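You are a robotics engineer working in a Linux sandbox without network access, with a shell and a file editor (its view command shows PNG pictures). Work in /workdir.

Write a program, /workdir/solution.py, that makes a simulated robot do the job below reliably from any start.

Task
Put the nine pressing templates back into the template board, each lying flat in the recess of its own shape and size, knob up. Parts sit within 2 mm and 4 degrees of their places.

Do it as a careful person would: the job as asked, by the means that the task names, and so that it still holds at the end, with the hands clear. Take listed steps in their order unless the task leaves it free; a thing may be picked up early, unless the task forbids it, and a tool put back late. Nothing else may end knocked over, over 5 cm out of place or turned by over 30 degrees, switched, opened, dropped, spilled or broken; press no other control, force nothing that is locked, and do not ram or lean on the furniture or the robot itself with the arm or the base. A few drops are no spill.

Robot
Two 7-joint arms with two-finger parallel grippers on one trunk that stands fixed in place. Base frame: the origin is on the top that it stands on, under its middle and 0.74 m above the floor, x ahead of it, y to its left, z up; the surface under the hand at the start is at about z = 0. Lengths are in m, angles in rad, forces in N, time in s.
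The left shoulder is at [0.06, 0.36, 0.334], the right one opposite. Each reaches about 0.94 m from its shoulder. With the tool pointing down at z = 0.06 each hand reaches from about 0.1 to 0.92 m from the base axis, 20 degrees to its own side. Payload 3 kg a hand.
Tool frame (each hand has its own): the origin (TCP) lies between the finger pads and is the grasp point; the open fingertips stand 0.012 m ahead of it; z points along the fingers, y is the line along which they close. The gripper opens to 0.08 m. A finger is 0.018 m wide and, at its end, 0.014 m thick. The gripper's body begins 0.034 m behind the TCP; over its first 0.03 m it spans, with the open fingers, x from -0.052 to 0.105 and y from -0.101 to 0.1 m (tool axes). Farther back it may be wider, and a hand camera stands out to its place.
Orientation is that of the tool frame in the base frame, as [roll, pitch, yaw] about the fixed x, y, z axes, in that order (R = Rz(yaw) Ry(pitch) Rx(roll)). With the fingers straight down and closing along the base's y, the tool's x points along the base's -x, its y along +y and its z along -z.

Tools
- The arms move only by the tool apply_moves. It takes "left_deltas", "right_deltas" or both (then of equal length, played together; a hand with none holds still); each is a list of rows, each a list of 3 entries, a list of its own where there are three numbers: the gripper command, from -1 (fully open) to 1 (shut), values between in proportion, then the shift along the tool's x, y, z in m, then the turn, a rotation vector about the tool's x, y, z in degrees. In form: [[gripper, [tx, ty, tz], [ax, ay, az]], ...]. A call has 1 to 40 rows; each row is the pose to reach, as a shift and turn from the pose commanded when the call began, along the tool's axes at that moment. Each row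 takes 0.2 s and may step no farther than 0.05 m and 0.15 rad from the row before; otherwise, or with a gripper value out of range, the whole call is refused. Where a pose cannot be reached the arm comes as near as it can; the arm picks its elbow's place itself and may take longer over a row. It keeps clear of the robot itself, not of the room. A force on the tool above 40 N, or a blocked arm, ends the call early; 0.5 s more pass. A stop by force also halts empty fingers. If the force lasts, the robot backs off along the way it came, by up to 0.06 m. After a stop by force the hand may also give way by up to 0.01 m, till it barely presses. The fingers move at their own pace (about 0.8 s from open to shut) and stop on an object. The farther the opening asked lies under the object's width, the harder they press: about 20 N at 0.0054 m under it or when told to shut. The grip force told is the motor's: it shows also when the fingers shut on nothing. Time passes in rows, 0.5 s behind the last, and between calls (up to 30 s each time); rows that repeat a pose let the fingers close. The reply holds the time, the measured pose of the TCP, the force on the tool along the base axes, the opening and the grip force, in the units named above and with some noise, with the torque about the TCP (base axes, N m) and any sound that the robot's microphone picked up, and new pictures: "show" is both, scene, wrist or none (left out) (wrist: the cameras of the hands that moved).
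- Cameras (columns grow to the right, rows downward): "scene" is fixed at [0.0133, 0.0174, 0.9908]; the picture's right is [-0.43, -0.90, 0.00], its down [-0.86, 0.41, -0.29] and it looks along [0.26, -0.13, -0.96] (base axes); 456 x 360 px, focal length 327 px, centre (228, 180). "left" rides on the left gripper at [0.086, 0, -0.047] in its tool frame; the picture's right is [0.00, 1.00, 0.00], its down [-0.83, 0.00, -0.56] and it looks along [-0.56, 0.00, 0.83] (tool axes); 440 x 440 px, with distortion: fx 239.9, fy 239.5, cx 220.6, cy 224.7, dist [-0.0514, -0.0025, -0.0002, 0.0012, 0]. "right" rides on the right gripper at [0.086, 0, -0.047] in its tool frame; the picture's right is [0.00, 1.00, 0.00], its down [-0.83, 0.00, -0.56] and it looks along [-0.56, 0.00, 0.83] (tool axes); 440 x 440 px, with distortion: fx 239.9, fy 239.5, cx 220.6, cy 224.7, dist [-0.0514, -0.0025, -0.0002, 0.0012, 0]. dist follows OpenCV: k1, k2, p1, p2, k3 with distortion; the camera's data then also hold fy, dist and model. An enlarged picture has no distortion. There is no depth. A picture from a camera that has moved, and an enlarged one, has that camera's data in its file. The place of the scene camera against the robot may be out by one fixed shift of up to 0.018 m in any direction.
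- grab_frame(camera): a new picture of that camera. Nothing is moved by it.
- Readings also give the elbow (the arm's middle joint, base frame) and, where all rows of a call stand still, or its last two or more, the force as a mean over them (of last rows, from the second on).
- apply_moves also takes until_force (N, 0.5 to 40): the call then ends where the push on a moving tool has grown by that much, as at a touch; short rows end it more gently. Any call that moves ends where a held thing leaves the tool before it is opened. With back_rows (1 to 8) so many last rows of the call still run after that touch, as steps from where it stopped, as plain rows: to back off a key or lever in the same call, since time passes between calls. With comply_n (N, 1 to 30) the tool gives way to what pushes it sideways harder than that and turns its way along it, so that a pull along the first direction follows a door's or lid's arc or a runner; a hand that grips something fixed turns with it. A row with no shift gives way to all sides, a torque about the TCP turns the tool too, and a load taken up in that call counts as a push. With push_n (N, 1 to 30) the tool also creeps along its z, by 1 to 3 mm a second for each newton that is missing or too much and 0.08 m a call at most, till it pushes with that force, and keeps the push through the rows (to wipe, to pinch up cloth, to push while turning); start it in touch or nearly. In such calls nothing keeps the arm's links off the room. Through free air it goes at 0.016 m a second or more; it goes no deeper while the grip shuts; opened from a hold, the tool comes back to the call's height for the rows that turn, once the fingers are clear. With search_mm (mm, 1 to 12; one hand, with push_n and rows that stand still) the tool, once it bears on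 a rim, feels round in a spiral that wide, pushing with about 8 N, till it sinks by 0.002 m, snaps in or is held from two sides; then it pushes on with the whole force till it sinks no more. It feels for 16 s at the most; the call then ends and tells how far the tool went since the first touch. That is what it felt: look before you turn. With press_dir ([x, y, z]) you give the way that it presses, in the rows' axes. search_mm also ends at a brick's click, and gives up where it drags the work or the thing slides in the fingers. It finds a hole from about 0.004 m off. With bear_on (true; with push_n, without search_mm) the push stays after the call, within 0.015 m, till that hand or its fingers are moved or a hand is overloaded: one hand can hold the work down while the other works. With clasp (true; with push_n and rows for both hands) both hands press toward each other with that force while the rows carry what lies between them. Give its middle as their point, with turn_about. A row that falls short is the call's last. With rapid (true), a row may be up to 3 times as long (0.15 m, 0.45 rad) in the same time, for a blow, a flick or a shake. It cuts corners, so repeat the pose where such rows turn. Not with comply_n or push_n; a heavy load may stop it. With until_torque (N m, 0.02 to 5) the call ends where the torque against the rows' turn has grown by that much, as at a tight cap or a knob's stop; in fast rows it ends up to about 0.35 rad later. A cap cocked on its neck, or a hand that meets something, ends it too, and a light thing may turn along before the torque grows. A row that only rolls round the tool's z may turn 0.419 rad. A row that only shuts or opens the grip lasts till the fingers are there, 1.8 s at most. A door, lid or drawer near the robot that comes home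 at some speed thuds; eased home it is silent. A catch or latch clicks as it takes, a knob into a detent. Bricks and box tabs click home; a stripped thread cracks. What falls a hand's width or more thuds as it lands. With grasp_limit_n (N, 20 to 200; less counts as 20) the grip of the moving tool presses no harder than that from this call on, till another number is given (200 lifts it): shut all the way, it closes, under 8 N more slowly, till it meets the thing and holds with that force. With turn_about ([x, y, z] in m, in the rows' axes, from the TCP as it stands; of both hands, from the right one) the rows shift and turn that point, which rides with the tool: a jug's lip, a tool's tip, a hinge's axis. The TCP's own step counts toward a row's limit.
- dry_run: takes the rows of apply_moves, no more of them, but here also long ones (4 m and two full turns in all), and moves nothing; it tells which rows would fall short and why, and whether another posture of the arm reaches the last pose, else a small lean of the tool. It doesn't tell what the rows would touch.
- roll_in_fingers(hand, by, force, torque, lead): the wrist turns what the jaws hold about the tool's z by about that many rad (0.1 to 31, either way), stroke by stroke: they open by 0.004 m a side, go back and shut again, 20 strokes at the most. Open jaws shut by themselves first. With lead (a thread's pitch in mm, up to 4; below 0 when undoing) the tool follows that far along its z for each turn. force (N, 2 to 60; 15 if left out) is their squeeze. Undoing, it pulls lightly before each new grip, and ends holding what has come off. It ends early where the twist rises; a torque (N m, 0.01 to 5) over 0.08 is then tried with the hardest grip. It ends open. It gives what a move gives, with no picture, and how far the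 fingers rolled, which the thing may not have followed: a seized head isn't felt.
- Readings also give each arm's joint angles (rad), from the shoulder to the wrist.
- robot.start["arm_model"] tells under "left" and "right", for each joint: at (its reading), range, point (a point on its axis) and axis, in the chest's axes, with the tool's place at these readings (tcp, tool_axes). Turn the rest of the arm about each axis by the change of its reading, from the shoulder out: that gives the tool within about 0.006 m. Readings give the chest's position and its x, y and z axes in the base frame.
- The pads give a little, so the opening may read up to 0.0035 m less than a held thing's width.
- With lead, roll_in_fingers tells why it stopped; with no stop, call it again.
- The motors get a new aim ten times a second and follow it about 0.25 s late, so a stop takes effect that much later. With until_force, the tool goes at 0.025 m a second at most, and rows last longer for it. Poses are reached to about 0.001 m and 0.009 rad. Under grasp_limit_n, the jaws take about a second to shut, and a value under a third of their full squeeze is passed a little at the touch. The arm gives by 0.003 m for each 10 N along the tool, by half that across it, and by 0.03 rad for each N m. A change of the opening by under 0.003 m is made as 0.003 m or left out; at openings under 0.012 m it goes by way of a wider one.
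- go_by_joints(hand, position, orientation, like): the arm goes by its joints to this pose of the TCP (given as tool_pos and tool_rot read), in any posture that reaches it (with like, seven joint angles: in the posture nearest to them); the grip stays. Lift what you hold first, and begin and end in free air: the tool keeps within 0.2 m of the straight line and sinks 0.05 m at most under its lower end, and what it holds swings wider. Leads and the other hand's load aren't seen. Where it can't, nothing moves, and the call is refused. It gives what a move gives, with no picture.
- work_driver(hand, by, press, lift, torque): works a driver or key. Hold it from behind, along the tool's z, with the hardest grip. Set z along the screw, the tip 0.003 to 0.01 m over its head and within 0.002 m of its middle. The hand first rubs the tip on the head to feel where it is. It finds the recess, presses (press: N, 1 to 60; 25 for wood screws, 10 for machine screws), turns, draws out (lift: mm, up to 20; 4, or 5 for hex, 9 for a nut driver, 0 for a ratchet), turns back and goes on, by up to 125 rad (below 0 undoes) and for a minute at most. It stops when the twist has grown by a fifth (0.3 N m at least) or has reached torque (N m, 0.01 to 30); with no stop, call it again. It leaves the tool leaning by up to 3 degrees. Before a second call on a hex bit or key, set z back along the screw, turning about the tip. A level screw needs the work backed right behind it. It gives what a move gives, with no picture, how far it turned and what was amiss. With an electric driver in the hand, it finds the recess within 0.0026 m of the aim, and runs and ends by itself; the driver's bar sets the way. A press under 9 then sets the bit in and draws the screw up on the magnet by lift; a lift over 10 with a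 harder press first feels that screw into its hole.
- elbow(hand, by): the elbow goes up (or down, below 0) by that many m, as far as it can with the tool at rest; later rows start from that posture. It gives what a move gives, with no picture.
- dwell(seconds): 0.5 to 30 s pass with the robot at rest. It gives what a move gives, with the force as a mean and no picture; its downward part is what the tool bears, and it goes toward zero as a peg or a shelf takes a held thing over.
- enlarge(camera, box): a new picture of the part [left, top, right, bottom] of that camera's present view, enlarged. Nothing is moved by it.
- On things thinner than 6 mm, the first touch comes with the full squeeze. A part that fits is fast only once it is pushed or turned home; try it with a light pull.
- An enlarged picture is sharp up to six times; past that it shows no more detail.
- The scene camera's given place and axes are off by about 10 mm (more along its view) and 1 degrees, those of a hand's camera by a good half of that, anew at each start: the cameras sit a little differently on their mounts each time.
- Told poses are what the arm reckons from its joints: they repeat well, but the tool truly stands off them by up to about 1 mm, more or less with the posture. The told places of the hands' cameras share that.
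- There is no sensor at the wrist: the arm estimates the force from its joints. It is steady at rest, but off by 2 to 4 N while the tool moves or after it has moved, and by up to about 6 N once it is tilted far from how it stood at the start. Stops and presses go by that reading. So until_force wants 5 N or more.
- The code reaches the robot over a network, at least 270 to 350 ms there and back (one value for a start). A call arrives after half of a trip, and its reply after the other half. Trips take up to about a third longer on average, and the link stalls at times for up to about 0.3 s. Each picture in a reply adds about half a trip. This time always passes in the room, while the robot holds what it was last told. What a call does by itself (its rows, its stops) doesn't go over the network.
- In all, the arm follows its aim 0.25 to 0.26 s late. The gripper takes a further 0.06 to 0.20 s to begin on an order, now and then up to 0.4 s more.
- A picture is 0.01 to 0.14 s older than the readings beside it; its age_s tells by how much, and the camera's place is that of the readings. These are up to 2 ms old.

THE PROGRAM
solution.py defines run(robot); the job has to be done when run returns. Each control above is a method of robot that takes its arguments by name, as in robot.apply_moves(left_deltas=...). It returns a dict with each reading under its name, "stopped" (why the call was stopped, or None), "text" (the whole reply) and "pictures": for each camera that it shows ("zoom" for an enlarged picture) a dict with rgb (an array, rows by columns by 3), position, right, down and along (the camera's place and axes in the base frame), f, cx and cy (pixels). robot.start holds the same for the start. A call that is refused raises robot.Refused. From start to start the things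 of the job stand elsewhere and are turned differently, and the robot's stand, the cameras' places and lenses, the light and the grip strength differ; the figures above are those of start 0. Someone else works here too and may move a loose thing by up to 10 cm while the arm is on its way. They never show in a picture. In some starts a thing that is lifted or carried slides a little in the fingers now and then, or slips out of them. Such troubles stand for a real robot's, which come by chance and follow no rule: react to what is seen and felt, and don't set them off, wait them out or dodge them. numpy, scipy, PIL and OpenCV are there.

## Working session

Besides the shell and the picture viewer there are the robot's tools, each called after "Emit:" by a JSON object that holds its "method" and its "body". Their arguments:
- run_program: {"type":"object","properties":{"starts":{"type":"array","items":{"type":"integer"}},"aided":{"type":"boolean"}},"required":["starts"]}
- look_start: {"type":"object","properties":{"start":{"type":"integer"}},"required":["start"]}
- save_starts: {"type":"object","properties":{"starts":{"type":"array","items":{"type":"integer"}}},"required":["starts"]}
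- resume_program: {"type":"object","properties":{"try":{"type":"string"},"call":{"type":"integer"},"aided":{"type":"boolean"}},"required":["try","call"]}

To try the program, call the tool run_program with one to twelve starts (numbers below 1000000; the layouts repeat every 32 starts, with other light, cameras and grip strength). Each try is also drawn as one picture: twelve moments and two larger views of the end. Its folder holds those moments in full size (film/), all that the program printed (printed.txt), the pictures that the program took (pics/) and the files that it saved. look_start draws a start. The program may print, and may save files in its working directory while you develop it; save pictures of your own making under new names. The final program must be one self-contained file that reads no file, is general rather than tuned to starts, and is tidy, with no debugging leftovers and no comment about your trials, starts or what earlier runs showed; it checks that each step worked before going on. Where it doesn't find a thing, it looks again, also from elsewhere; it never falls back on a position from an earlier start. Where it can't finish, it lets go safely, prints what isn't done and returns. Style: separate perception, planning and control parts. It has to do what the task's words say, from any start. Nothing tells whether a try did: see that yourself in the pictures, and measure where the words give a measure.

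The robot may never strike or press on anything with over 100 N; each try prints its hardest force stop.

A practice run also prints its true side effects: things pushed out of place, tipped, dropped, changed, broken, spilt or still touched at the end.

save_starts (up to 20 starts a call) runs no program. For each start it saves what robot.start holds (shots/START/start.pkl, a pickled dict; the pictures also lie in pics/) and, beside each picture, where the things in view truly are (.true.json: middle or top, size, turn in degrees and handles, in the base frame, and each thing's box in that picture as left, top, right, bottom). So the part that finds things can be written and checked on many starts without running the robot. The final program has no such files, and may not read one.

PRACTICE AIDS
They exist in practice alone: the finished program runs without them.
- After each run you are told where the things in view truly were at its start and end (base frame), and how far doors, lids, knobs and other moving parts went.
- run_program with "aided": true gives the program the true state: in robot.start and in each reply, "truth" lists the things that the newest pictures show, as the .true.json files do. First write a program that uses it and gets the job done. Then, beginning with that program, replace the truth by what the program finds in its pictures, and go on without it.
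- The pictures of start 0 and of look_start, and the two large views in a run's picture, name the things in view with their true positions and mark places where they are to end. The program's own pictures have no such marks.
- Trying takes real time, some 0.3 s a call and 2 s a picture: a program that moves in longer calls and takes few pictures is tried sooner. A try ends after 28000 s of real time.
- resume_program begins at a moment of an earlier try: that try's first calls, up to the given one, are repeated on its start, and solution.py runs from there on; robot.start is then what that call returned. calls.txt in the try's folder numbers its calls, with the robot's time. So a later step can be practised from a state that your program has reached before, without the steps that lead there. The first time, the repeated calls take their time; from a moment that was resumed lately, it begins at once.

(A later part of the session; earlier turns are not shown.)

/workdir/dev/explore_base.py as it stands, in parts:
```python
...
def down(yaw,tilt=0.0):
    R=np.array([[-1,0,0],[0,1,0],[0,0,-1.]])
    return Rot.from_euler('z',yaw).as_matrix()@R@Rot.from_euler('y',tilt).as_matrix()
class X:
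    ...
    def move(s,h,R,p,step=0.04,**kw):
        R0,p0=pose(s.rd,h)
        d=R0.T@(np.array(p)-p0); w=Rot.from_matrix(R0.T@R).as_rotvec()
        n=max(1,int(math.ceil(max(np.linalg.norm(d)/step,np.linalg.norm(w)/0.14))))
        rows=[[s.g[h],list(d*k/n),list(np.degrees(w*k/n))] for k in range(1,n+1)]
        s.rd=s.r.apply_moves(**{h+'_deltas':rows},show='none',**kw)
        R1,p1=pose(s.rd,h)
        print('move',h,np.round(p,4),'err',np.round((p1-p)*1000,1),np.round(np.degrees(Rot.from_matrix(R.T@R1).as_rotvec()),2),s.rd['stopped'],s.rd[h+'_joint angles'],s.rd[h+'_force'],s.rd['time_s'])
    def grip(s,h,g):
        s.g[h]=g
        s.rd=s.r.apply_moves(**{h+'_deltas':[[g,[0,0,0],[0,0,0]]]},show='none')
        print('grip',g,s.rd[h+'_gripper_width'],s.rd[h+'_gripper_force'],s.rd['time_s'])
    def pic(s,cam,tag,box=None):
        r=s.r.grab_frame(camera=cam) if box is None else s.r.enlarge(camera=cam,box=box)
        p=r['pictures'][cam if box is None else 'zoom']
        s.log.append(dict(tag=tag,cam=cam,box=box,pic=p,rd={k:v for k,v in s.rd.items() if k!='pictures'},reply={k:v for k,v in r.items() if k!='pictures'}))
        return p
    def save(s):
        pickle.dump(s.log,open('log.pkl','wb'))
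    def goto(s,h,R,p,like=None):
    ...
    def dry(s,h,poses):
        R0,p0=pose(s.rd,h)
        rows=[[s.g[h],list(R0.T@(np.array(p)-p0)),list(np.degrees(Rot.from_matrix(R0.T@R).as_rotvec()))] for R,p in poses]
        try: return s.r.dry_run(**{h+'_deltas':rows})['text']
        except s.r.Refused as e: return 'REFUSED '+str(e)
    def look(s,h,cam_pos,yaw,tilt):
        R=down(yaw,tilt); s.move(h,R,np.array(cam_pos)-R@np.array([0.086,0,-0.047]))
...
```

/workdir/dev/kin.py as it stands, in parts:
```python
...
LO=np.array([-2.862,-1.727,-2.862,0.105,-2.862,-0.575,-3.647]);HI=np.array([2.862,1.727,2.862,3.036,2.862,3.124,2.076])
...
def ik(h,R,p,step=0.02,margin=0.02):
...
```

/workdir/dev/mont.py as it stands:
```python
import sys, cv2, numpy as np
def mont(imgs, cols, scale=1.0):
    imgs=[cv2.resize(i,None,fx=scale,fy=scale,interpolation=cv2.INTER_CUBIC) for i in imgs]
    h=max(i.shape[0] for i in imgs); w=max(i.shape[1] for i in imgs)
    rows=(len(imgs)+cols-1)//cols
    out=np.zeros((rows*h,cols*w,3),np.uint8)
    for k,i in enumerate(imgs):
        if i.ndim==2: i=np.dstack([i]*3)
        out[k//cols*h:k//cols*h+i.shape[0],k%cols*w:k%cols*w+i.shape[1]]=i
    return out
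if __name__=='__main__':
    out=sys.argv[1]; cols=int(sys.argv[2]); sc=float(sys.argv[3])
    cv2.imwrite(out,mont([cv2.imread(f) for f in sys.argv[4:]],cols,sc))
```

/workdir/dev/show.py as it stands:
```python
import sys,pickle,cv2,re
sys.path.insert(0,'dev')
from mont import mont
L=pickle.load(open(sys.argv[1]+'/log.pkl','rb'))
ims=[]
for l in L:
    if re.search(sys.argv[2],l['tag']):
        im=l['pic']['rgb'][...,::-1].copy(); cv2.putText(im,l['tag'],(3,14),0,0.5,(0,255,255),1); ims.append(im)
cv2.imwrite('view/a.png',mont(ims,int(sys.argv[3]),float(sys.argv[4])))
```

View /workdir/view/a.png

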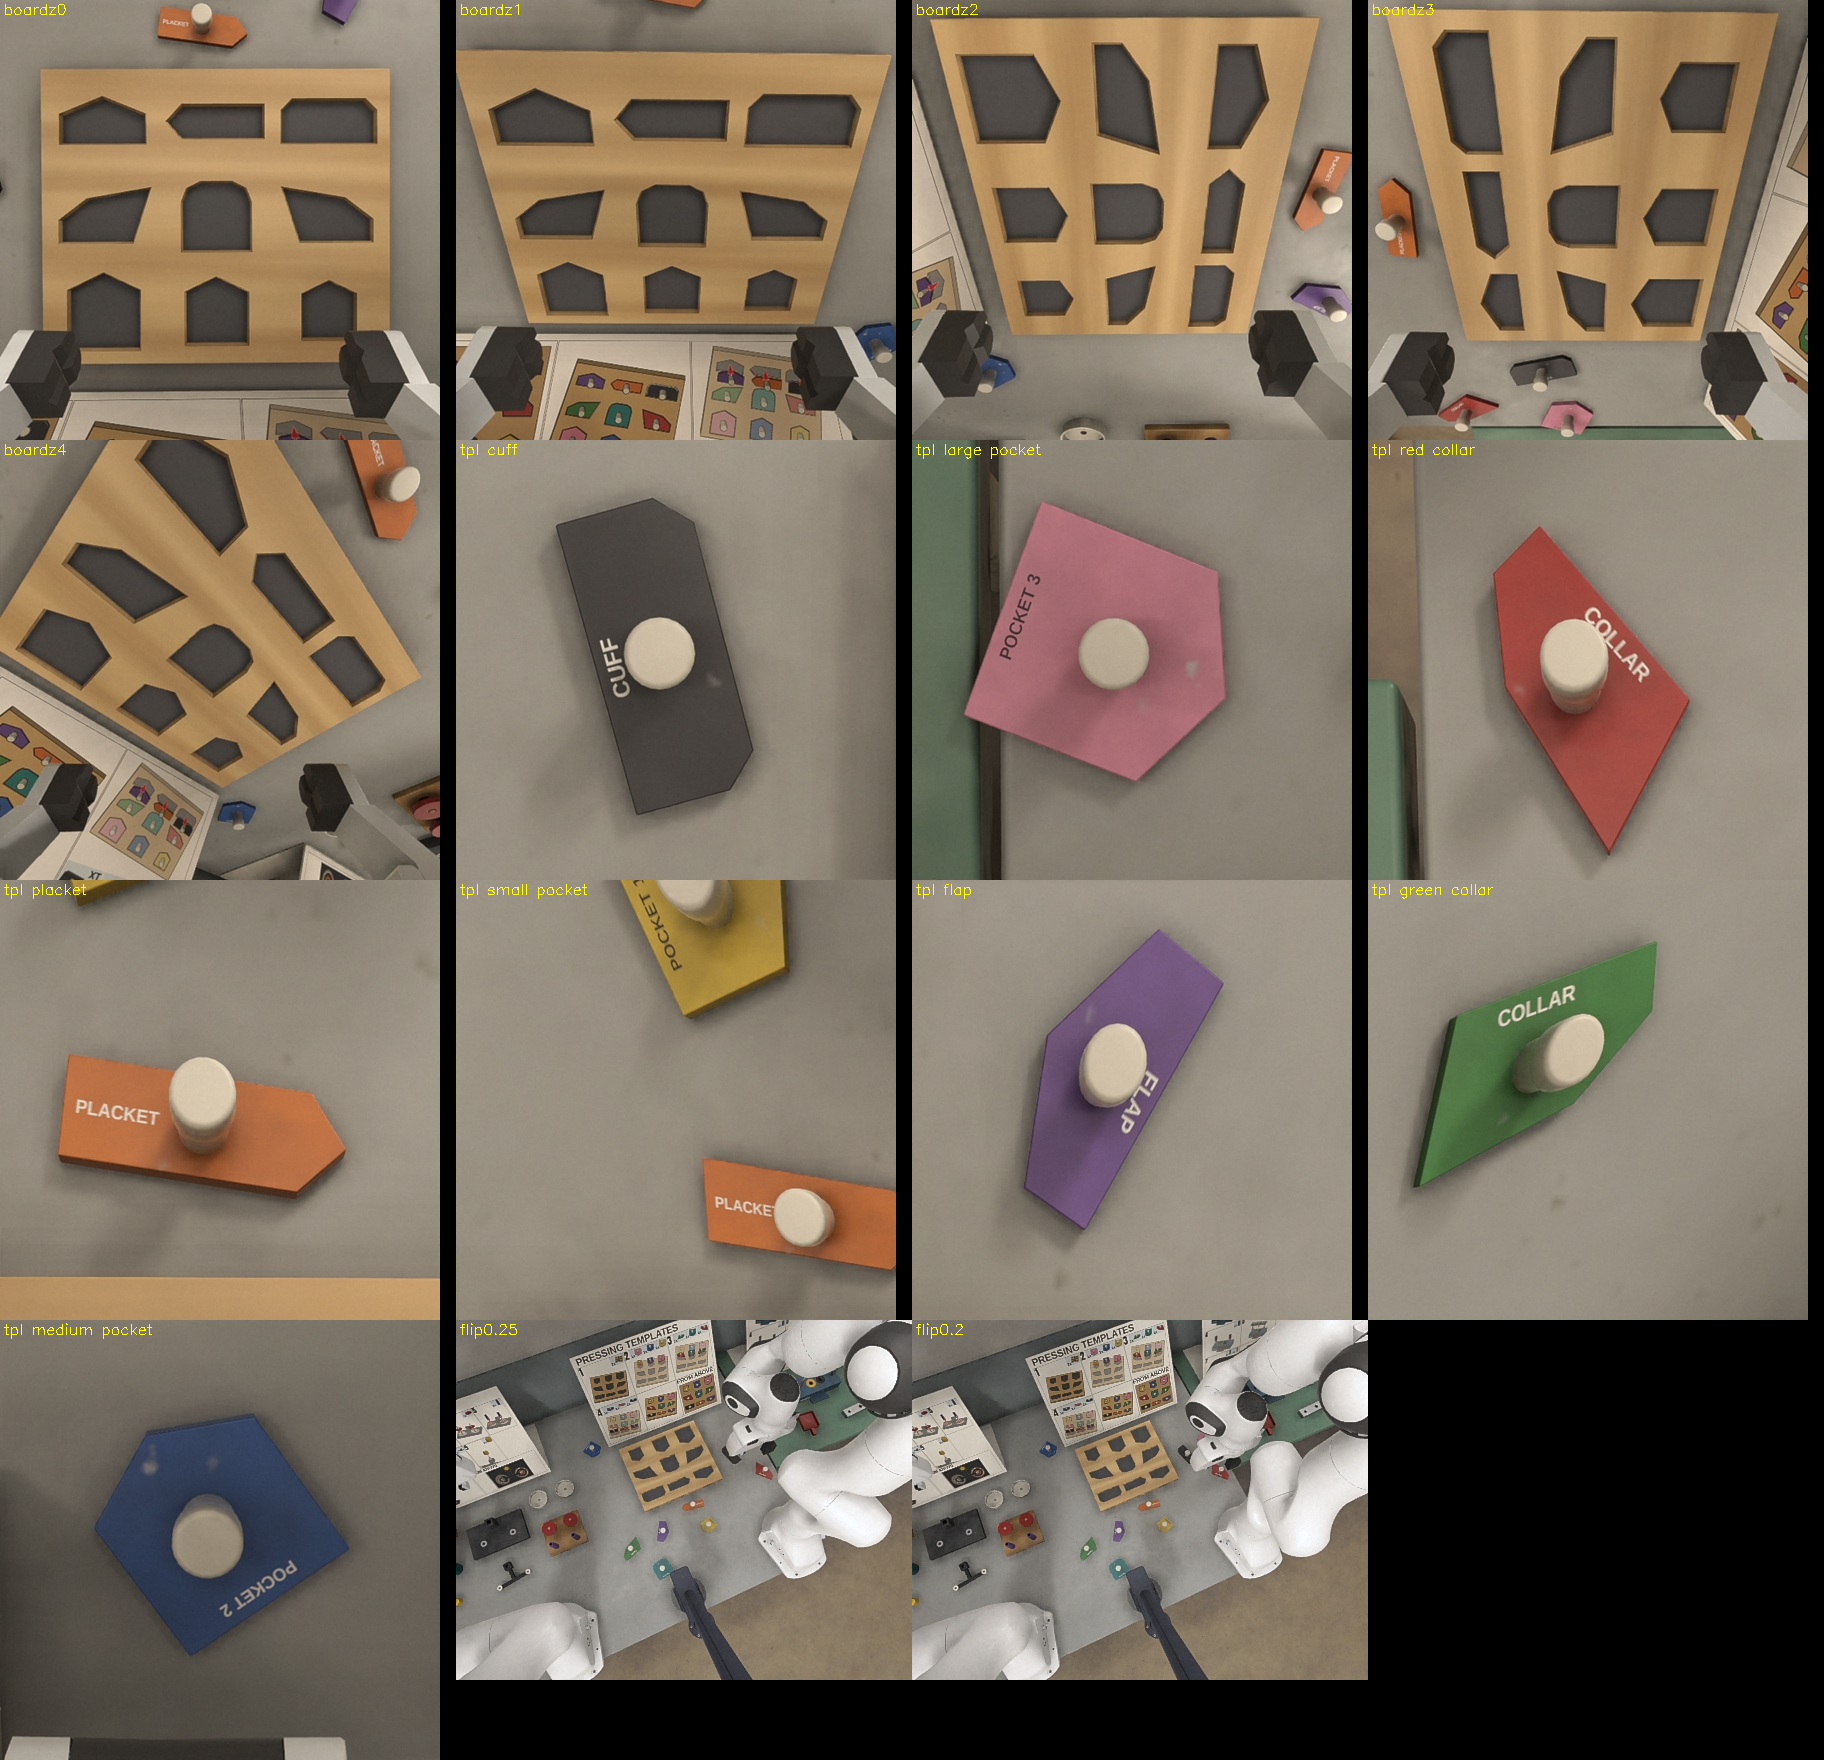

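```bash
cd /workdir; cat > dev/m1.py <<'E'
import sys,pickle,cv2,numpy as np
np.set_printoptions(precision=2,suppress=True,linewidth=200)
L=pickle.load(open('runs/006_start0/log.pkl','rb'))
l=[l for l in L if l['tag']=='boardz0'][0];im=l['pic']['rgb']
big=cv2.resize(im,None,fx=4,fy=4,interpolation=cv2.INTER_CUBIC).astype(float)
w=(big[...,0]-big[...,2])/(big.sum(2)+1)
dark=((w<0.12)&(big.mean(2)<95)).astype(np.uint8)
# board corners by eye
src=np.float32([[40.6,68.7],[389.6,68.2],[390.0,361.5],[42,364.5]])*4+1.5
# board frame: x to robot's right (-y), y away from robot
dst=np.float32([[136,-115],[-136,-115],[-136,115],[136,115]])
H=cv2.getPerspectiveTransform(src,dst)
for c in cv2.findContours(dark,cv2.RETR_EXTERNAL,cv2.CHAIN_APPROX_NONE)[0]:
    if 15000<cv2.contourArea(c)<120000:
        p=cv2.approxPolyDP(c,4,True).astype(np.float32);q=cv2.perspectiveTransform(p,H)[:,0];m=(q.min(0)+q.max(0))/2
        print(m,q.max(0)-q.min(0),(q-m).round(1).tolist())
E
python3 dev/m1.py | sed 's/\([0-9]\.[0-9]\)[0-9]\{5,\}/\1/g'; python3 dev/show.py runs/006_start0 'rec0_(00|01|10|22)|rec1_(00|11|22|20)' 4 1
```

```text
[ 0.02 73.13] [44.54 47.9 ] [[22.1, -13.8], [22.2, 23.7], [-22.2, 24.0], [-22.0, -13.1], [0.6, -24.0]]
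[86.41 -0.46] [64.  37.9] [[-32.0, -18.8], [-19.8, -18.0], [13.3, -11.6], [31.8, 3.2], [32.0, 17.8], [21.2, 18.8], [-20.2, 18.6]]
[-86.49  -0.39] [64.47 38.24] [[32.2, -19.1], [26.0, 3.7], [20.3, 18.7], [-22.7, 19.1], [-32.2, 18.2], [-31.8, 3.5], [-13.1, -11.3], [13.1, -16.8]]
[ 0.28 -0.14] [50.73 50.46] [[21.6, -19.8], [25.3, -9.6], [24.5, 25.1], [-24.8, 25.2], [-25.3, -9.5], [-20.8, -20.5], [-11.3, -25.2], [11.8, -25.1]]
[  0.37 -73.44] [70.74 22.58] [[-35.4, 10.3], [-35.2, -9.6], [-33.9, -11.1], [23.7, -11.3], [27.6, -9.3], [35.4, -0.4], [28.7, 8.3], [24.5, 11.3], [-33.7, 11.3]]
[-86.73 -73.5 ] [70.13 30.65] [[35.0, -7.0], [34.2, 15.3], [-34.0, 15.3], [-35.0, 14.3], [-34.9, -6.8], [-26.8, -15.0], [26.6, -15.3]]
[ 87.51 -74.08] [62.23 32.5 ] [[30.7, -2.7], [31.1, 10.6], [29.7, 15.6], [-14.0, 16.2], [-31.1, 15.3], [-30.3, -4.0], [0.8, -16.2], [14.0, -11.0]]
```

View /workdir/view/a.png

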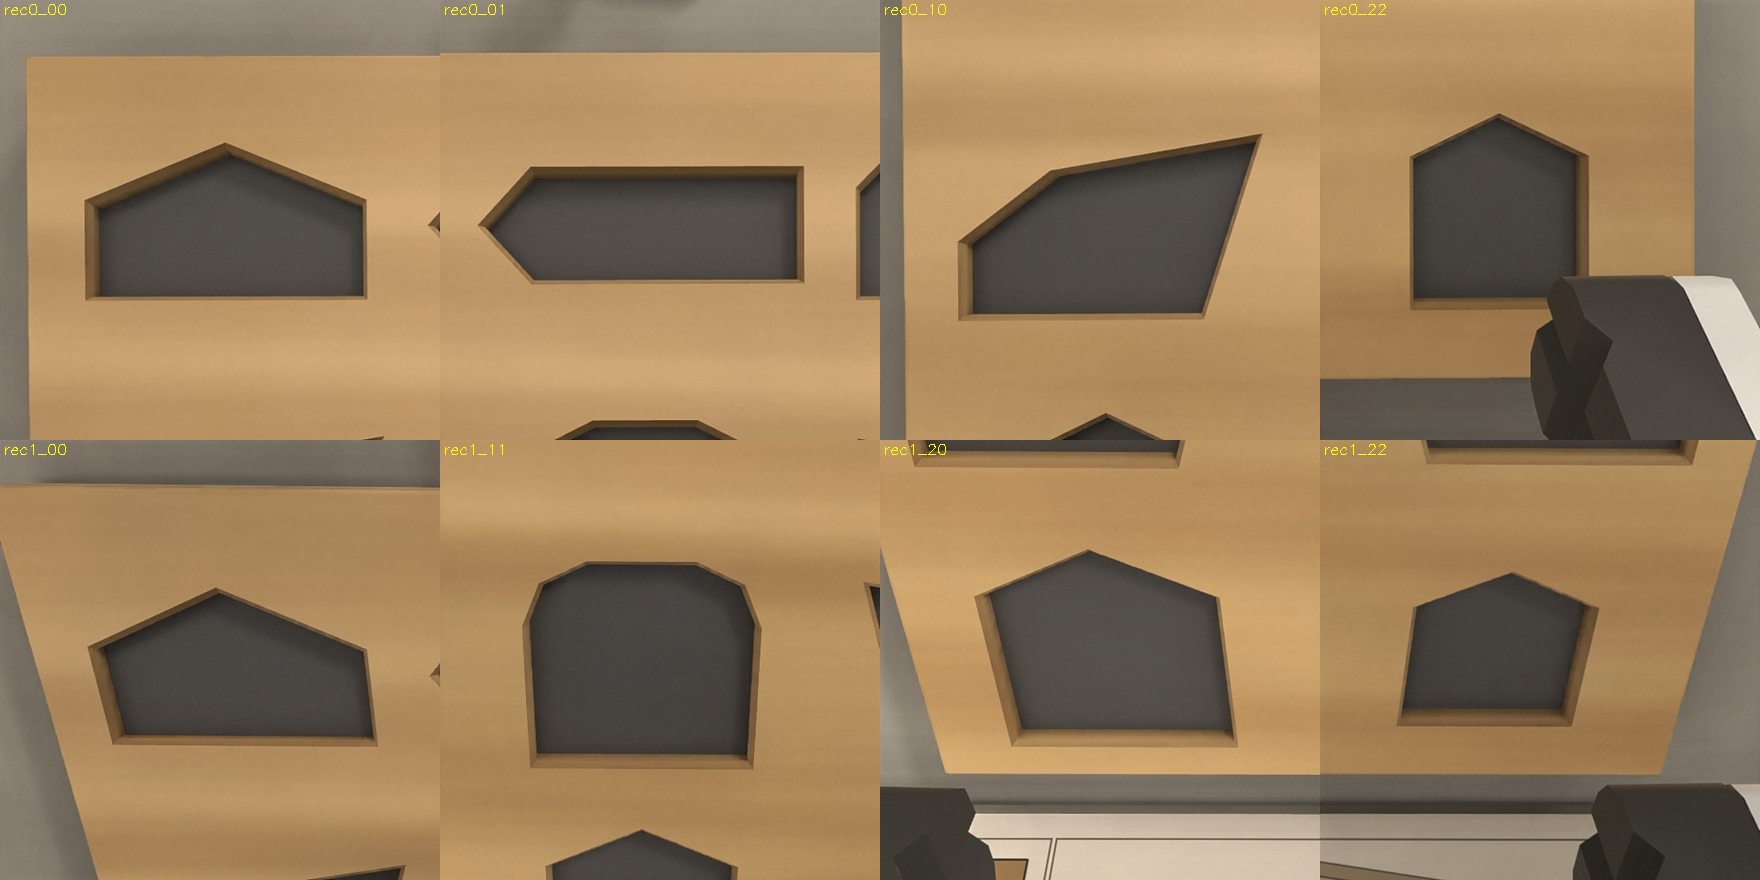

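```bash
cd /workdir; cat > dev/m2.py <<'E'
import sys,pickle,cv2,numpy as np
from scipy.spatial.transform import Rotation as Rot
from scipy.optimize import least_squares
from scipy.ndimage import map_coordinates
np.set_printoptions(precision=2,suppress=True,linewidth=200)
SHP={'small':[(-20,22),(-20,-12),(0,-22),(20,-12),(20,22)],'medium':[(-23.5,25.5),(-23.5,-14),(0,-25.5),(23.5,-14),(23.5,25.5)],'large':[(-27,29),(-27,-16),(0,-29),(27,-16),(27,29)],
'red':[(-34,20),(-34,4),(-14,-12),(34,-20),(21,20)],'round':[(-26,26),(-26,-10),(-22,-21),(-12,-26),(12,-26),(22,-21),(26,-10),(26,26)],'green':[(-21,20),(-34,-20),(14,-12),(34,4),(34,20)],
'cuff':[(-36,16),(-36,-8),(-28,-16),(28,-16),(36,-8),(36,16)],'placket':[(-36.5,12),(-36.5,-12),(25.5,-12),(36.5,0),(25.5,12)],'flap':[(-32,17),(-32,-4),(0,-17),(32,-4),(32,17)]}
CEN={n:np.array([(-88,0,88)[i%3],(75,0,-75)[i//3]],float) for i,n in enumerate(SHP)}
L=[l for l in pickle.load(open('runs/006_start0/log.pkl','rb')) if l['tag'].startswith(('boardz','rec'))]
grp=[int(l['tag'][6]) if l['tag'][0]=='b' else int(l['tag'][3]) for l in L]
V0=np.concatenate([np.array(SHP[n],float)+CEN[n] for n in SHP]);idx=[];k=0
for n in SHP:
    m=len(SHP[n]);idx+=[(k+i,k+(i+1)%m) for i in range(m)];k+=m
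idx=np.array(idx);nV=len(V0)
OUT=np.array([(-136,115),(-136,-115),(136,-115),(136,115)],float)
def cam(l,g,x):
    p=l['pic'];R=np.c_[p['right'],p['down'],p['along']];U,_,Vt=np.linalg.svd(R);R=U@Vt;c=p['position']*1000
    m=x[:6];v=x[10+6*g:16+6*g]
    c=c+R@(m[3:]+v[3:]);R=R@Rot.from_rotvec((m[:3]+v[:3])/200).as_matrix()
    B=Rot.from_euler('z',-np.pi/2+x[8]/200).as_matrix();b=np.array([400+x[6],-115+x[7],19+x[9]])
    return R.T@B,R.T@(b-c),p['f']*(1+x[40]/200),np.array([p['cx'],p['cy']])+x[41:43]
def proj(C,P):
    q=P@C[0].T+C[1];return q[...,:2]/q[...,2:]*C[2]+C[3]
def lines(C,x):
    V=V0+x[48:].reshape(-1,2);a,b=V[idx[:,0]],V[idx[:,1]];t=(b-a)/np.linalg.norm(b-a,axis=1)[:,None];n=np.c_[t[:,1],-t[:,0]]
    prof=[(x[43],0),(0,-x[44]),(0,-x[45])]
    A=np.array([np.c_[a+n*o,np.full(len(a),z)] for o,z in prof]);Bq=np.array([np.c_[b+n*o,np.full(len(a),z)] for o,z in prof])
    a,b=OUT,np.roll(OUT,-1,0)
    A2=np.array([np.c_[a,np.full(4,z)] for z in(0,0,-19)]);B2=np.array([np.c_[b,np.full(4,z)] for z in(0,0,-19)])
    A=proj(C,np.concatenate([A,A2],1));B=proj(C,np.concatenate([Bq,B2],1));t=B-A;t/=np.linalg.norm(t,axis=2)[...,None]
    return A,B,np.stack([-t[...,1],t[...,0]],2)
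def res1(C,x,e,P):
    A,B,N=lines(C,x);d=((P-A[:,e])*N[:,e]).sum(2)
    return np.where(e<len(idx),d.max(0),d.min(0))
def measure(l,C,x,w):
    im=l['pic']['rgb'].astype(float);ch=im[...,0]-im[...,2];A,B,N=lines(C,x);es=[];Ps=[]
    s=np.arange(-w,w+.01,.25)
    for e in range(A.shape[1]):
        o=(A[:,e]*N[1,e]).sum(1)+(B[:,e]*N[1,e]).sum(1);k=o.argmin() if e<len(idx) else o.argmax()
        if e>=len(idx) and k==2: continue
        ln=np.linalg.norm(B[k,e]-A[k,e]);m=int(min(ln/6,25))
        for t in np.linspace(.2,.8,m):
            p=A[k,e]*(1-t)+B[k,e]*t
            if p.min()<w+2 or p.max()>437-w: continue
            n=N[k,e]*(1 if e<len(idx) else -1);q=p+s[:,None]*n;v=map_coordinates(ch,[q[:,1],q[:,0]],order=1)
            if v[0]>28 or v[-1]<35: continue
            lo=v[0];i0=np.argmax(v>lo+14);hi=v[min(i0+8,len(v)-1)];th=(lo+hi)/2;i=np.argmax(v>th)
            if i==0 or hi<lo+20: continue
            es.append(e);Ps.append(p+n*(s[i-1]+.25*(th-v[i-1])/(v[i]-v[i-1])))
    return np.array(es,int),np.array(Ps).reshape(-1,2)
if __name__=='__main__':
  x=np.zeros(48+2*nV);x[43:46]=1.2,2.5,5
  for w,free in((14,0),(10,0),(7,0),(5,1),(3,1),(3,1)):
    M=[measure(l,cam(l,g,x),x,w*(1 if l['tag'][0]=='b' else 2 if w>5 else 1)) for l,g in zip(L,grp)]
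    def F(x):
        r=[res1(cam(l,g,x),x,*m) for l,g,m in zip(L,grp,M)]
        return np.concatenate(r+[x[10:40]*.5,x[:10]*.02,x[48:]*(.05 if free else 30),x[40:41]*(.1 if free else 30),x[41:43]*(.02 if free else 30),(x[43:46]-[1.2,2.5,5])*(.05 if free else 30),x[46:48]])
    r=least_squares(F,x,loss='soft_l1',f_scale=.4,max_nfev=12);x=r.x
    print(w,len(r.fun),np.median(abs(r.fun)),'mount',x[:6],'board',x[6:10],'f,c',x[40:43],'prof',x[43:46])
  print(x[10:40].reshape(-1,6))
  V=V0+x[48:].reshape(-1,2);k=0
  for n in SHP:
    m=len(SHP[n]);print(n,(V[k:k+m]-CEN[n]).round(2).tolist());k+=m
  np.save('dev/x.npy',x)
E
time python3 dev/m2.py
```

```text
14 3792 0.26369473236233487 mount [-1.1   1.33 -0.16  2.07 -0.48 -2.31] board [-0.36 -0.22  0.13 -1.21] f,c [-1.08 -0.25 -0.43] prof [1.23 2.42 4.47]
10 4269 0.22297509688563388 mount [-1.27  1.3  -0.34  2.32 -1.07 -3.27] board [-0.92  0.06  0.33 -1.45] f,c [ 0.01 -0.27 -0.44] prof [1.36 2.5  4.87]
7 4387 0.21870662511046896 mount [-1.63  1.74 -0.86  3.52  0.39 -9.52] board [-2.5   0.96  0.8   4.45] f,c [ 0.01 -0.27 -0.42] prof [1.38 2.5  4.9 ]
5 4523 0.09770190475941537 mount [-1.67  1.64 -0.9   2.79 -0.73 -5.39] board [-0.7   0.39  0.97 -0.04] f,c [ 0.36 -0.4  -0.53] prof [0.57 0.86 4.51]
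3 4556 0.09833755109157583 mount [-1.68  1.66 -0.9   2.71 -0.76 -5.21] board [-0.7   0.38  0.98 -0.26] f,c [ 0.39 -0.39 -0.53] prof [0.58 0.88 4.5 ]
3 4556 0.09790988092928599 mount [-1.69  1.66 -0.91  2.72 -0.76 -5.23] board [-0.7   0.4   0.99 -0.25] f,c [ 0.4  -0.39 -0.53] prof [0.58 0.88 4.5 ]
[[ 0.02  0.07 -0.14  0.02 -0.02  0.08]
 [-0.12  0.3   0.19  0.05 -0.15 -0.4 ]
 [-0.31 -0.17 -0.03 -0.19  0.05 -0.02]
 [ 0.88 -0.28 -0.2   0.09  0.2   0.03]
 [-0.22  0.08  0.18  0.03 -0.08  0.27]]
small [[-20.72, 21.76], [-20.74, -13.74], [0.02, -23.7], [20.58, -13.8], [20.57, 21.72]]
medium [[-24.05, 25.16], [-24.08, -15.5], [0.15, -27.16], [24.21, -15.58], [24.17, 25.14]]
large [[-27.45, 28.64], [-27.5, -17.47], [0.1, -30.74], [27.72, -17.5], [27.74, 28.59]]
red [[-33.75, 19.59], [-33.7, 2.69], [-12.32, -13.68], [35.83, -21.85], [22.39, 19.58]]
round [[-26.58, 26.59], [-26.63, -11.05], [-22.44, -21.54], [-12.0, -26.74], [12.14, -26.74], [22.46, -21.59], [26.66, -11.18], [26.65, 26.58]]
green [[-22.34, 19.56], [-35.81, -21.92], [12.29, -13.71], [33.69, 2.57], [33.73, 19.51]]
cuff [[-36.74, 17.51], [-36.68, -7.4], [-28.36, -15.7], [28.18, -15.75], [36.57, -7.45], [36.57, 17.53]]
placket [[-36.65, 13.5], [-36.63, -11.8], [26.37, -11.74], [37.85, 0.83], [26.33, 13.45]]
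flap [[-32.53, 17.55], [-32.53, -4.52], [0.1, -17.78], [32.73, -4.49], [32.68, 17.5]]
real	0m51.167s
user	1m0.553s
sys	0m0.240s
```

```bash
cd /workdir; cat dev/kin.py dev/explore_base.py > solution.py; cat >> solution.py <<'E'
def short(t):
    if 'every row' in t: return 'ok'
    if 'another posture of the arm reaches' in t: return 'alt'
    return t
def run(robot):
    np.set_printoptions(precision=3,suppress=True,linewidth=200)
    x=X(robot)
    x.move('left',down(0),[0.40,0.40,0.35])
    x.move('right',down(0),[0.42,-0.36,0.25])
    for az in(-55,0):
        for r in(0.12,0.13,0.14,0.15,0.17):
            a=np.radians(az);p=np.array([0.06+r*np.cos(a),-0.36+r*np.sin(a),0.022])
            print('base',az,r,short(x.dry('right',[(down(a+np.pi),p)])))
    for r in(0.13,0.15,0.17):
        for z in(0.06,0.12,0.2):
            print('basez',r,z,short(x.dry('right',[(down(np.pi),[0.06+r,-0.36,z])])))
    x.move('right',down(0),[0.30,-0.1,0.15])
    for yaw in(0,1.57,3.1):
        print('pole',yaw,x.dry('right',[(down(yaw),[xx,0.0,0.024]) for xx in np.arange(0.3,-0.05,-0.01)]))
        print('polez',yaw,x.dry('right',[(down(yaw),[xx,0.0,0.2]) for xx in np.arange(0.3,-0.05,-0.01)]))
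    print('table',x.dry('right',[(down(0),[0.35,0.0,z]) for z in np.arange(0.05,-0.1,-0.01)]))
    # look at the post and at the other hand
    for k,(c,yaw,tilt) in enumerate([((0.30,0.0,0.30),2.8,0.0),((0.22,-0.15,0.30),2.2,0.0),((0.25,0.15,0.30),3.6,0.0),((0.33,0.0,0.2),2.9,-0.4)]):
        x.look('right',c,yaw,tilt)
        x.pic('right',f'pole{k}',[0,0,440,440])
    x.move('right',down(1.57),[0.36,-0.15,0.25])
    x.move('right',down(0),[0.36,-0.15,0.2])
    for k,yaw in enumerate((0,-1.57)):
        x.move('left',down(yaw),[0.36,0.22,0.09])
        x.move('right',down(1.57,-0.6),[0.36,-0.08,0.16])
        x.pic('right',f'hand{k}',[0,0,440,440])
        x.pic('scene',f'handscene{k}')
    x.save()
E
```

```text
(no output)
```

Emit:
{"method": "run_program", "body": {"starts": [0]}}

```text
start 0: the program ran to its end; ended at 49 s after 47 calls; force stops 0; side effects: none; picture: runs/007_start0/film.png
truly, at the start (base frame, m): template board middle [0.4, -0.115, 0.01], turned -90.0 degrees; cuff template middle [0.354, -0.315, 0.012], turned -165.0 degrees; placket template middle [0.245, -0.125, 0.012], turned 82.0 degrees; flap template middle [0.206, -0.008, 0.012], turned -30.0 degrees; red collar template middle [0.258, -0.39, 0.012], turned 43.0 degrees; round pocket template middle [0.102, 0.039, 0.012], turned 98.0 degrees; green collar template middle [0.197, 0.103, 0.012], turned 108.0 degrees; small pocket template middle [0.167, -0.143, 0.012], turned -160.0 degrees; medium pocket template middle [0.556, 0.099, 0.012], turned -55.0 degrees; large pocket template middle [0.381, -0.401, 0.012], turned 159.0 degrees; brass punch middle [0.498, -0.5, 0.038], turned -90.0 degrees; black punch middle [0.498, -0.55, 0.038], turned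 -90.0 degrees; black die middle [0.446, -0.5, 0.024], turned -90.0 degrees; punch block middle [0.472, -0.525, 0.012], turned -90.0 degrees; brass die middle [0.446, -0.55, 0.024], turned -90.0 degrees; template leaflet middle [0.64, -0.163, 0.133], turned -90.0 degrees
truly, at the end (base frame, m): template board middle [0.4, -0.115, 0.01], turned -90.0 degrees; cuff template middle [0.354, -0.315, 0.012], turned -165.0 degrees; placket template middle [0.245, -0.125, 0.012], turned 82.0 degrees; flap template middle [0.206, -0.008, 0.012], turned -30.0 degrees; red collar template middle [0.258, -0.39, 0.012], turned 43.0 degrees; round pocket template middle [0.102, 0.039, 0.012], turned 98.0 degrees; green collar template middle [0.197, 0.103, 0.012], turned 108.0 degrees; small pocket template middle [0.167, -0.143, 0.012], turned -160.0 degrees; medium pocket template middle [0.556, 0.099, 0.012], turned -55.0 degrees; large pocket template middle [0.381, -0.401, 0.012], turned 159.0 degrees; felt pad middle [0.353, 0.241, 0.021], turned -90.0 degrees; cone holder middle [0.295, 0.241, 0.031], turned -90.0 degrees; pad peg board middle [0.327, 0.275, 0.013], turned -90.0 degrees; felt pad middle [0.353, 0.309, 0.021], turned -90.0 degrees; cone holder middle [0.295, 0.309, 0.031], turned -90.0 degrees; cone cup middle [0.462, 0.227, 0.007], turned -90.0 degrees
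t the robot's body; short by 0.01 m and 0.0 rad; no clear posture reaches the last pose from here)
pole 1.57 right hand would fall short: row 18, 19, 20, 21, 22, 23, 24, 25, 26, 27, 28, 29, 30, 31, 32, 33, 34, 35 (row 18: the arm would meet the robot's body; short by 0.005 m and 0.0 rad; no clear posture reaches the last pose from here)
polez 1.57 right hand would fall short: row 23, 24, 25, 26, 27, 28, 29, 30, 31, 32, 33, 34, 35 (row 23: the arm would meet the robot's body; short by 0.008 m and 0.0 rad; no clear posture reaches the last pose from here)
pole 3.1 right hand would fall short: row 23, 24, 25, 26, 27, 28, 29, 30, 31, 32, 33, 34, 35 (row 23: the arm would meet the robot's body; short by 0.005 m and 0.0 rad; no clear posture reaches the last pose from here)
polez 3.1 right hand would fall short: row 28, 29, 30, 31, 32, 33, 34, 35 (row 28: the arm would meet the robot's body; short by 0.009 m and 0.0 rad; no clear posture reaches the last pose from here)
table every row is in reach
move right [0.219 0.029 0.253] err [ 0.2 -0.8  1.3] [ 0.21 -0.   -0.26] None [0.885, -0.291, 0.298, 2.594, 0.117, 0.827, -1.712] [0.5, 0.1, -1.1] 20.9
move right [ 0.169 -0.081  0.253] err [ 0.1  0.5 -1.2] [ 0.21 -0.11  0.42] None [0.874, -0.745, 0.365, 2.927, 0.302, 0.944, -1.225] [-0.3, 1.4, 1.0] 23.2
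move right [0.173 0.112 0.253] err [-1.2  0.4 -0.2] [-0.09 -0.4  -0.72] None [1.028, -0.082, 0.307, 2.379, 0.037, 0.846, -2.302] [-0.2, -0.1, -0.7] 26.8
move right [0.235 0.023 0.19 ] err [-0.2 -0.9  0.3] [0.7  0.23 0.5 ] None [0.894, -0.075, 0.134, 2.557, 0.534, 0.846, -2.258] [0.1, 2.7, 0.3] 29.4
move right [ 0.36 -0.15  0.25] err [ 1.4 -0.5 -0.1] [-0.21  0.17 -0.26] None [0.433, -0.443, 0.183, 2.747, 0.105, 0.84, -1.047] [-0.1, 1.8, -0.1] 32.7
move right [ 0.36 -0.15  0.2 ] err [0.1 1.2 0.4] [0.21 0.   0.02] None [0.169, -0.358, 0.487, 2.796, 0.258, 0.682, 0.429] [1.2, 1.3, 2.0] 36.1
move left [0.36 0.22 0.09] err [0.5 0.5 0.4] [-0.21  0.11 -0.09] None [0.335, -0.024, 0.103, 2.932, 0.002, 0.236, 0.436] [1.2, 0.7, -0.2] 38.5
move right [ 0.36 -0.08  0.16] err [-0.5  0.4 -0.6] [ 0.01 -0.34 -0.12] None [0.92, -0.105, -0.188, 2.751, 1.428, 0.424, -2.168] [-1.7, 1.0, 1.5] 41.8
move left [0.36 0.22 0.09] err [ 0.4 -0.3 -0.2] [ 0.03 -0.23  0.03] None [0.384, -0.023, 0.056, 2.934, 0.017, 0.227, -1.148] [0.6, -0.4, -1.4] 46.1
move right [ 0.36 -0.08  0.16] err [-0.2  0.1  0.7] [-0.24  0.17  0.11] None [0.918, -0.108, -0.187, 2.752, 1.403, 0.421, -2.136] [-1.6, 1.4, 1.1] 47.3
```

```bash
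cd /workdir; grep -v ^move runs/007_start0/printed.txt | sed 's/right hand would fall short: row//; s/, 2[0-9]//g; s/, 3[0-9]//g' | cut -c1-260; python3 dev/show.py runs/007_start0 'pole|hand' 4 1.1
```

```text
base -55 0.12  1 (row 1: the arm would meet the robot's body; short by 0.26 m and 1.484 rad; no clear posture reaches the last pose from here; it does with the tool turned by [0.436, 0.297, 0.0] rad about the base axes)
base -55 0.13  1 (row 1: the arm would meet the robot's body; short by 0.256 m and 1.466 rad; no clear posture reaches the last pose from here; it does with the tool turned by [0.087, 0.524, 0.0] rad about the base axes)
base -55 0.14  1 (row 1: the arm would meet the robot's body; short by 0.252 m and 1.449 rad; no clear posture reaches the last pose from here; it does with the tool turned by [0.052, 0.262, 0.0] rad about the base axes)
base -55 0.15 alt
base -55 0.17 alt
base 0 0.12  1 (row 1: the arm would meet the robot's body; short by 0.209 m and 1.972 rad; no clear posture reaches the last pose from here)
base 0 0.13  1 (row 1: the arm would meet the robot's body; short by 0.192 m and 1.868 rad; no clear posture reaches the last pose from here; it does with the tool turned by [0.0, 0.524, 0.0] rad about the base axes)
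base 0 0.14  1 (row 1: the arm would meet the robot's body; short by 0.182 m and 1.798 rad; no clear posture reaches the last pose from here; it does with the tool turned by [-0.367, 0.367, 0.0] rad about the base axes)
base 0 0.15  1 (row 1: the arm would meet the robot's body; short by 0.171 m and 1.728 rad; no clear posture reaches the last pose from here; it does with the tool turned by [-0.192, 0.192, 0.0] rad about the base axes)
base 0 0.17 alt
basez 0.13 0.06  1 (row 1: the arm would meet the robot's body; short by 0.18 m and 1.902 rad; no clear posture reaches the last pose from here; it does with the tool turned by [0.0, 0.524, 0.0] rad about the base axes)
basez 0.13 0.12  1 (row 1: the arm would meet the robot's body; short by 0.15 m and 1.78 rad; no clear posture reaches the last pose from here; it does with the tool turned by [-0.262, 0.0, 0.0] rad about the base axes)
basez 0.13 0.2  1 (row 1: the arm would meet the robot's body; short by 0.112 m and 1.501 rad; no clear posture reaches the last pose from here)
basez 0.15 0.06  1 (row 1: the arm would meet the robot's body; short by 0.156 m and 1.728 rad; no clear posture reaches the last pose from here; it does with the tool turned by [-0.192, 0.192, 0.0] rad about the base axes)
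basez 0.15 0.12 alt
basez 0.15 0.2  1 (row 1: the arm would meet the robot's body; short by 0.094 m and 1.379 rad; no clear posture reaches the last pose from here; it does with the tool turned by [0.0, 0.524, 0.0] rad about the base axes)
basez 0.17 0.06 alt
basez 0.17 0.12 alt
basez 0.17 0.2  1 (row 1: the arm would meet the robot's body; short by 0.076 m and 1.204 rad; no clear posture reaches the last pose from here; it does with the tool turned by [0.0, -0.262, 0.0] rad about the base axes)
pole 0  18, 19 (row 18: the arm would meet the robot's body; short by 0.01 m and 0.0 rad; no clear posture reaches the last pose from here)
polez 0  23 (row 23: the arm would meet the robot's body; short by 0.01 m and 0.0 rad; no clear posture reaches the last pose from here)
pole 1.57  18, 19 (row 18: the arm would meet the robot's body; short by 0.005 m and 0.0 rad; no clear posture reaches the last pose from here)
polez 1.57  23 (row 23: the arm would meet the robot's body; short by 0.008 m and 0.0 rad; no clear posture reaches the last pose from here)
pole 3.1  23 (row 23: the arm would meet the robot's body; short by 0.005 m and 0.0 rad; no clear posture reaches the last pose from here)
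polez 3.1  28 (row 28: the arm would meet the robot's body; short by 0.009 m and 0.0 rad; no clear posture reaches the last pose from here)
table every row is in reach
```

View /workdir/view/a.png

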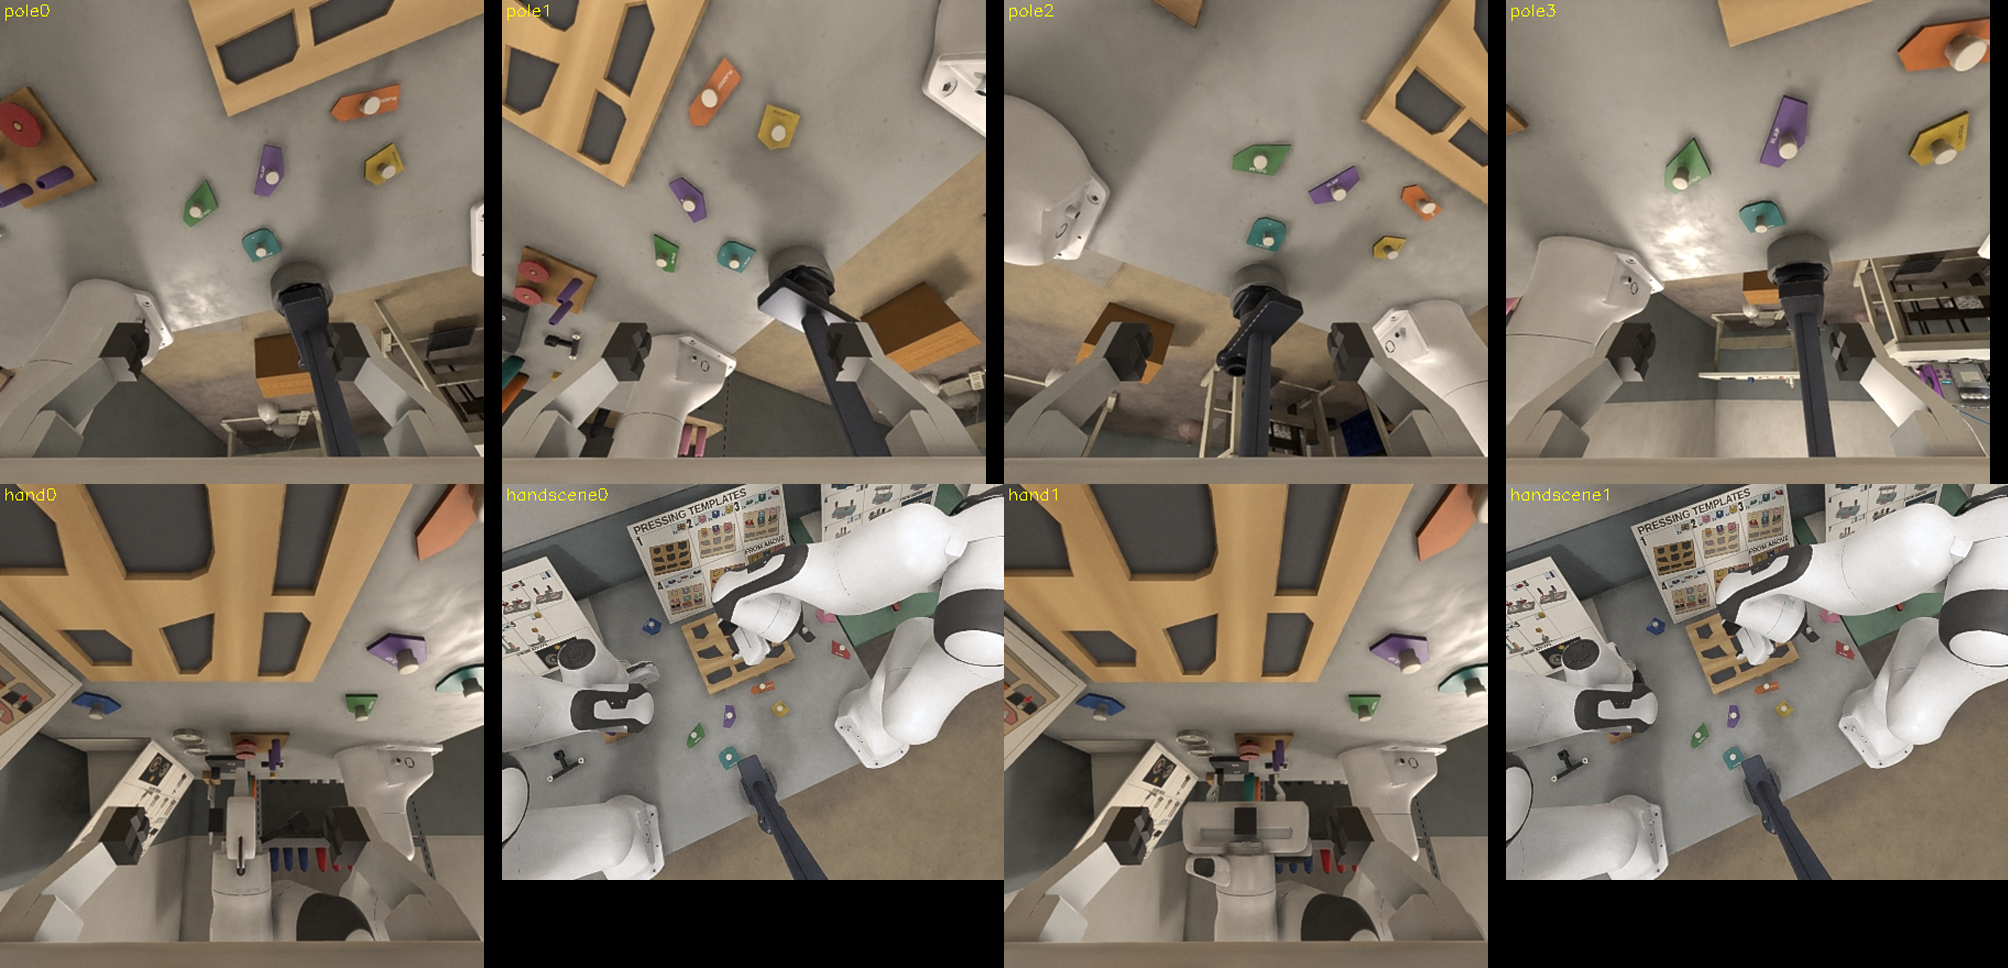

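```bash
cd /workdir; cat dev/kin.py dev/explore_base.py > solution.py; cat >> solution.py <<'E'
def short(t):
    return t.replace('right hand would fall short: row','').replace("the arm would meet the robot's body",'BODY')[:150]
def best(R,p,az,side):
    Q=ik('right',R,p,0.005);Q=Q[(Q[:,4]*side>1.5)&(abs(Q[:,0]-az)<1.5)]
    if not len(Q): return None
    return Q[(np.minimum(Q-LO,HI-Q).min(1)-0.15*abs(Q[:,0]-az)).argmax()]
def run(robot):
    np.set_printoptions(precision=3,suppress=True,linewidth=200)
    x=X(robot)
    x.move('left',down(0),[0.40,0.40,0.35])
    x.move('right',down(0),[0.42,-0.36,0.25])
    x.grip('right',0.1)
    for az in(0.0,-0.96):
      P=lambda r,z:np.array([0.06+r*np.cos(az),-0.36+r*np.sin(az),z])
      for side in(1,-1):
        R=down(az+np.pi);x.goto('right',R,P(0.3,0.14),best(R,P(0.3,0.14),az,side))
        x.goto('right',R,P(0.22,0.07),best(R,P(0.22,0.07),az,side))
        for tilt in(0,-0.26):
            R=down(az+np.pi,-tilt)
            print('az',az,'side',side,'tilt',tilt,R[:,2])
            for r in(0.18,0.16,0.15,0.14,0.13,0.12):
                q=best(R,P(r,0.05),az,side)
                if q is None or not x.goto('right',R,P(r,0.05),q): print('fail',r,q); break
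                if r<0.165: print('   in',short(x.dry('right',[(R,P(r-0.005*k,0.05)) for k in range(1,9)])),'| down',short(x.dry('right',[(R,P(r,0.05-0.005*k)) for k in range(1,7)])))
            x.pic('scene',f'flip{az}{side}{tilt}')
            x.goto('right',R,P(0.2,0.06),best(R,P(0.2,0.06),az,side))
        R=down(az+np.pi);x.goto('right',R,P(0.3,0.14),best(R,P(0.3,0.14),az,side))
    x.save()
E
```

```text
(no output)
```

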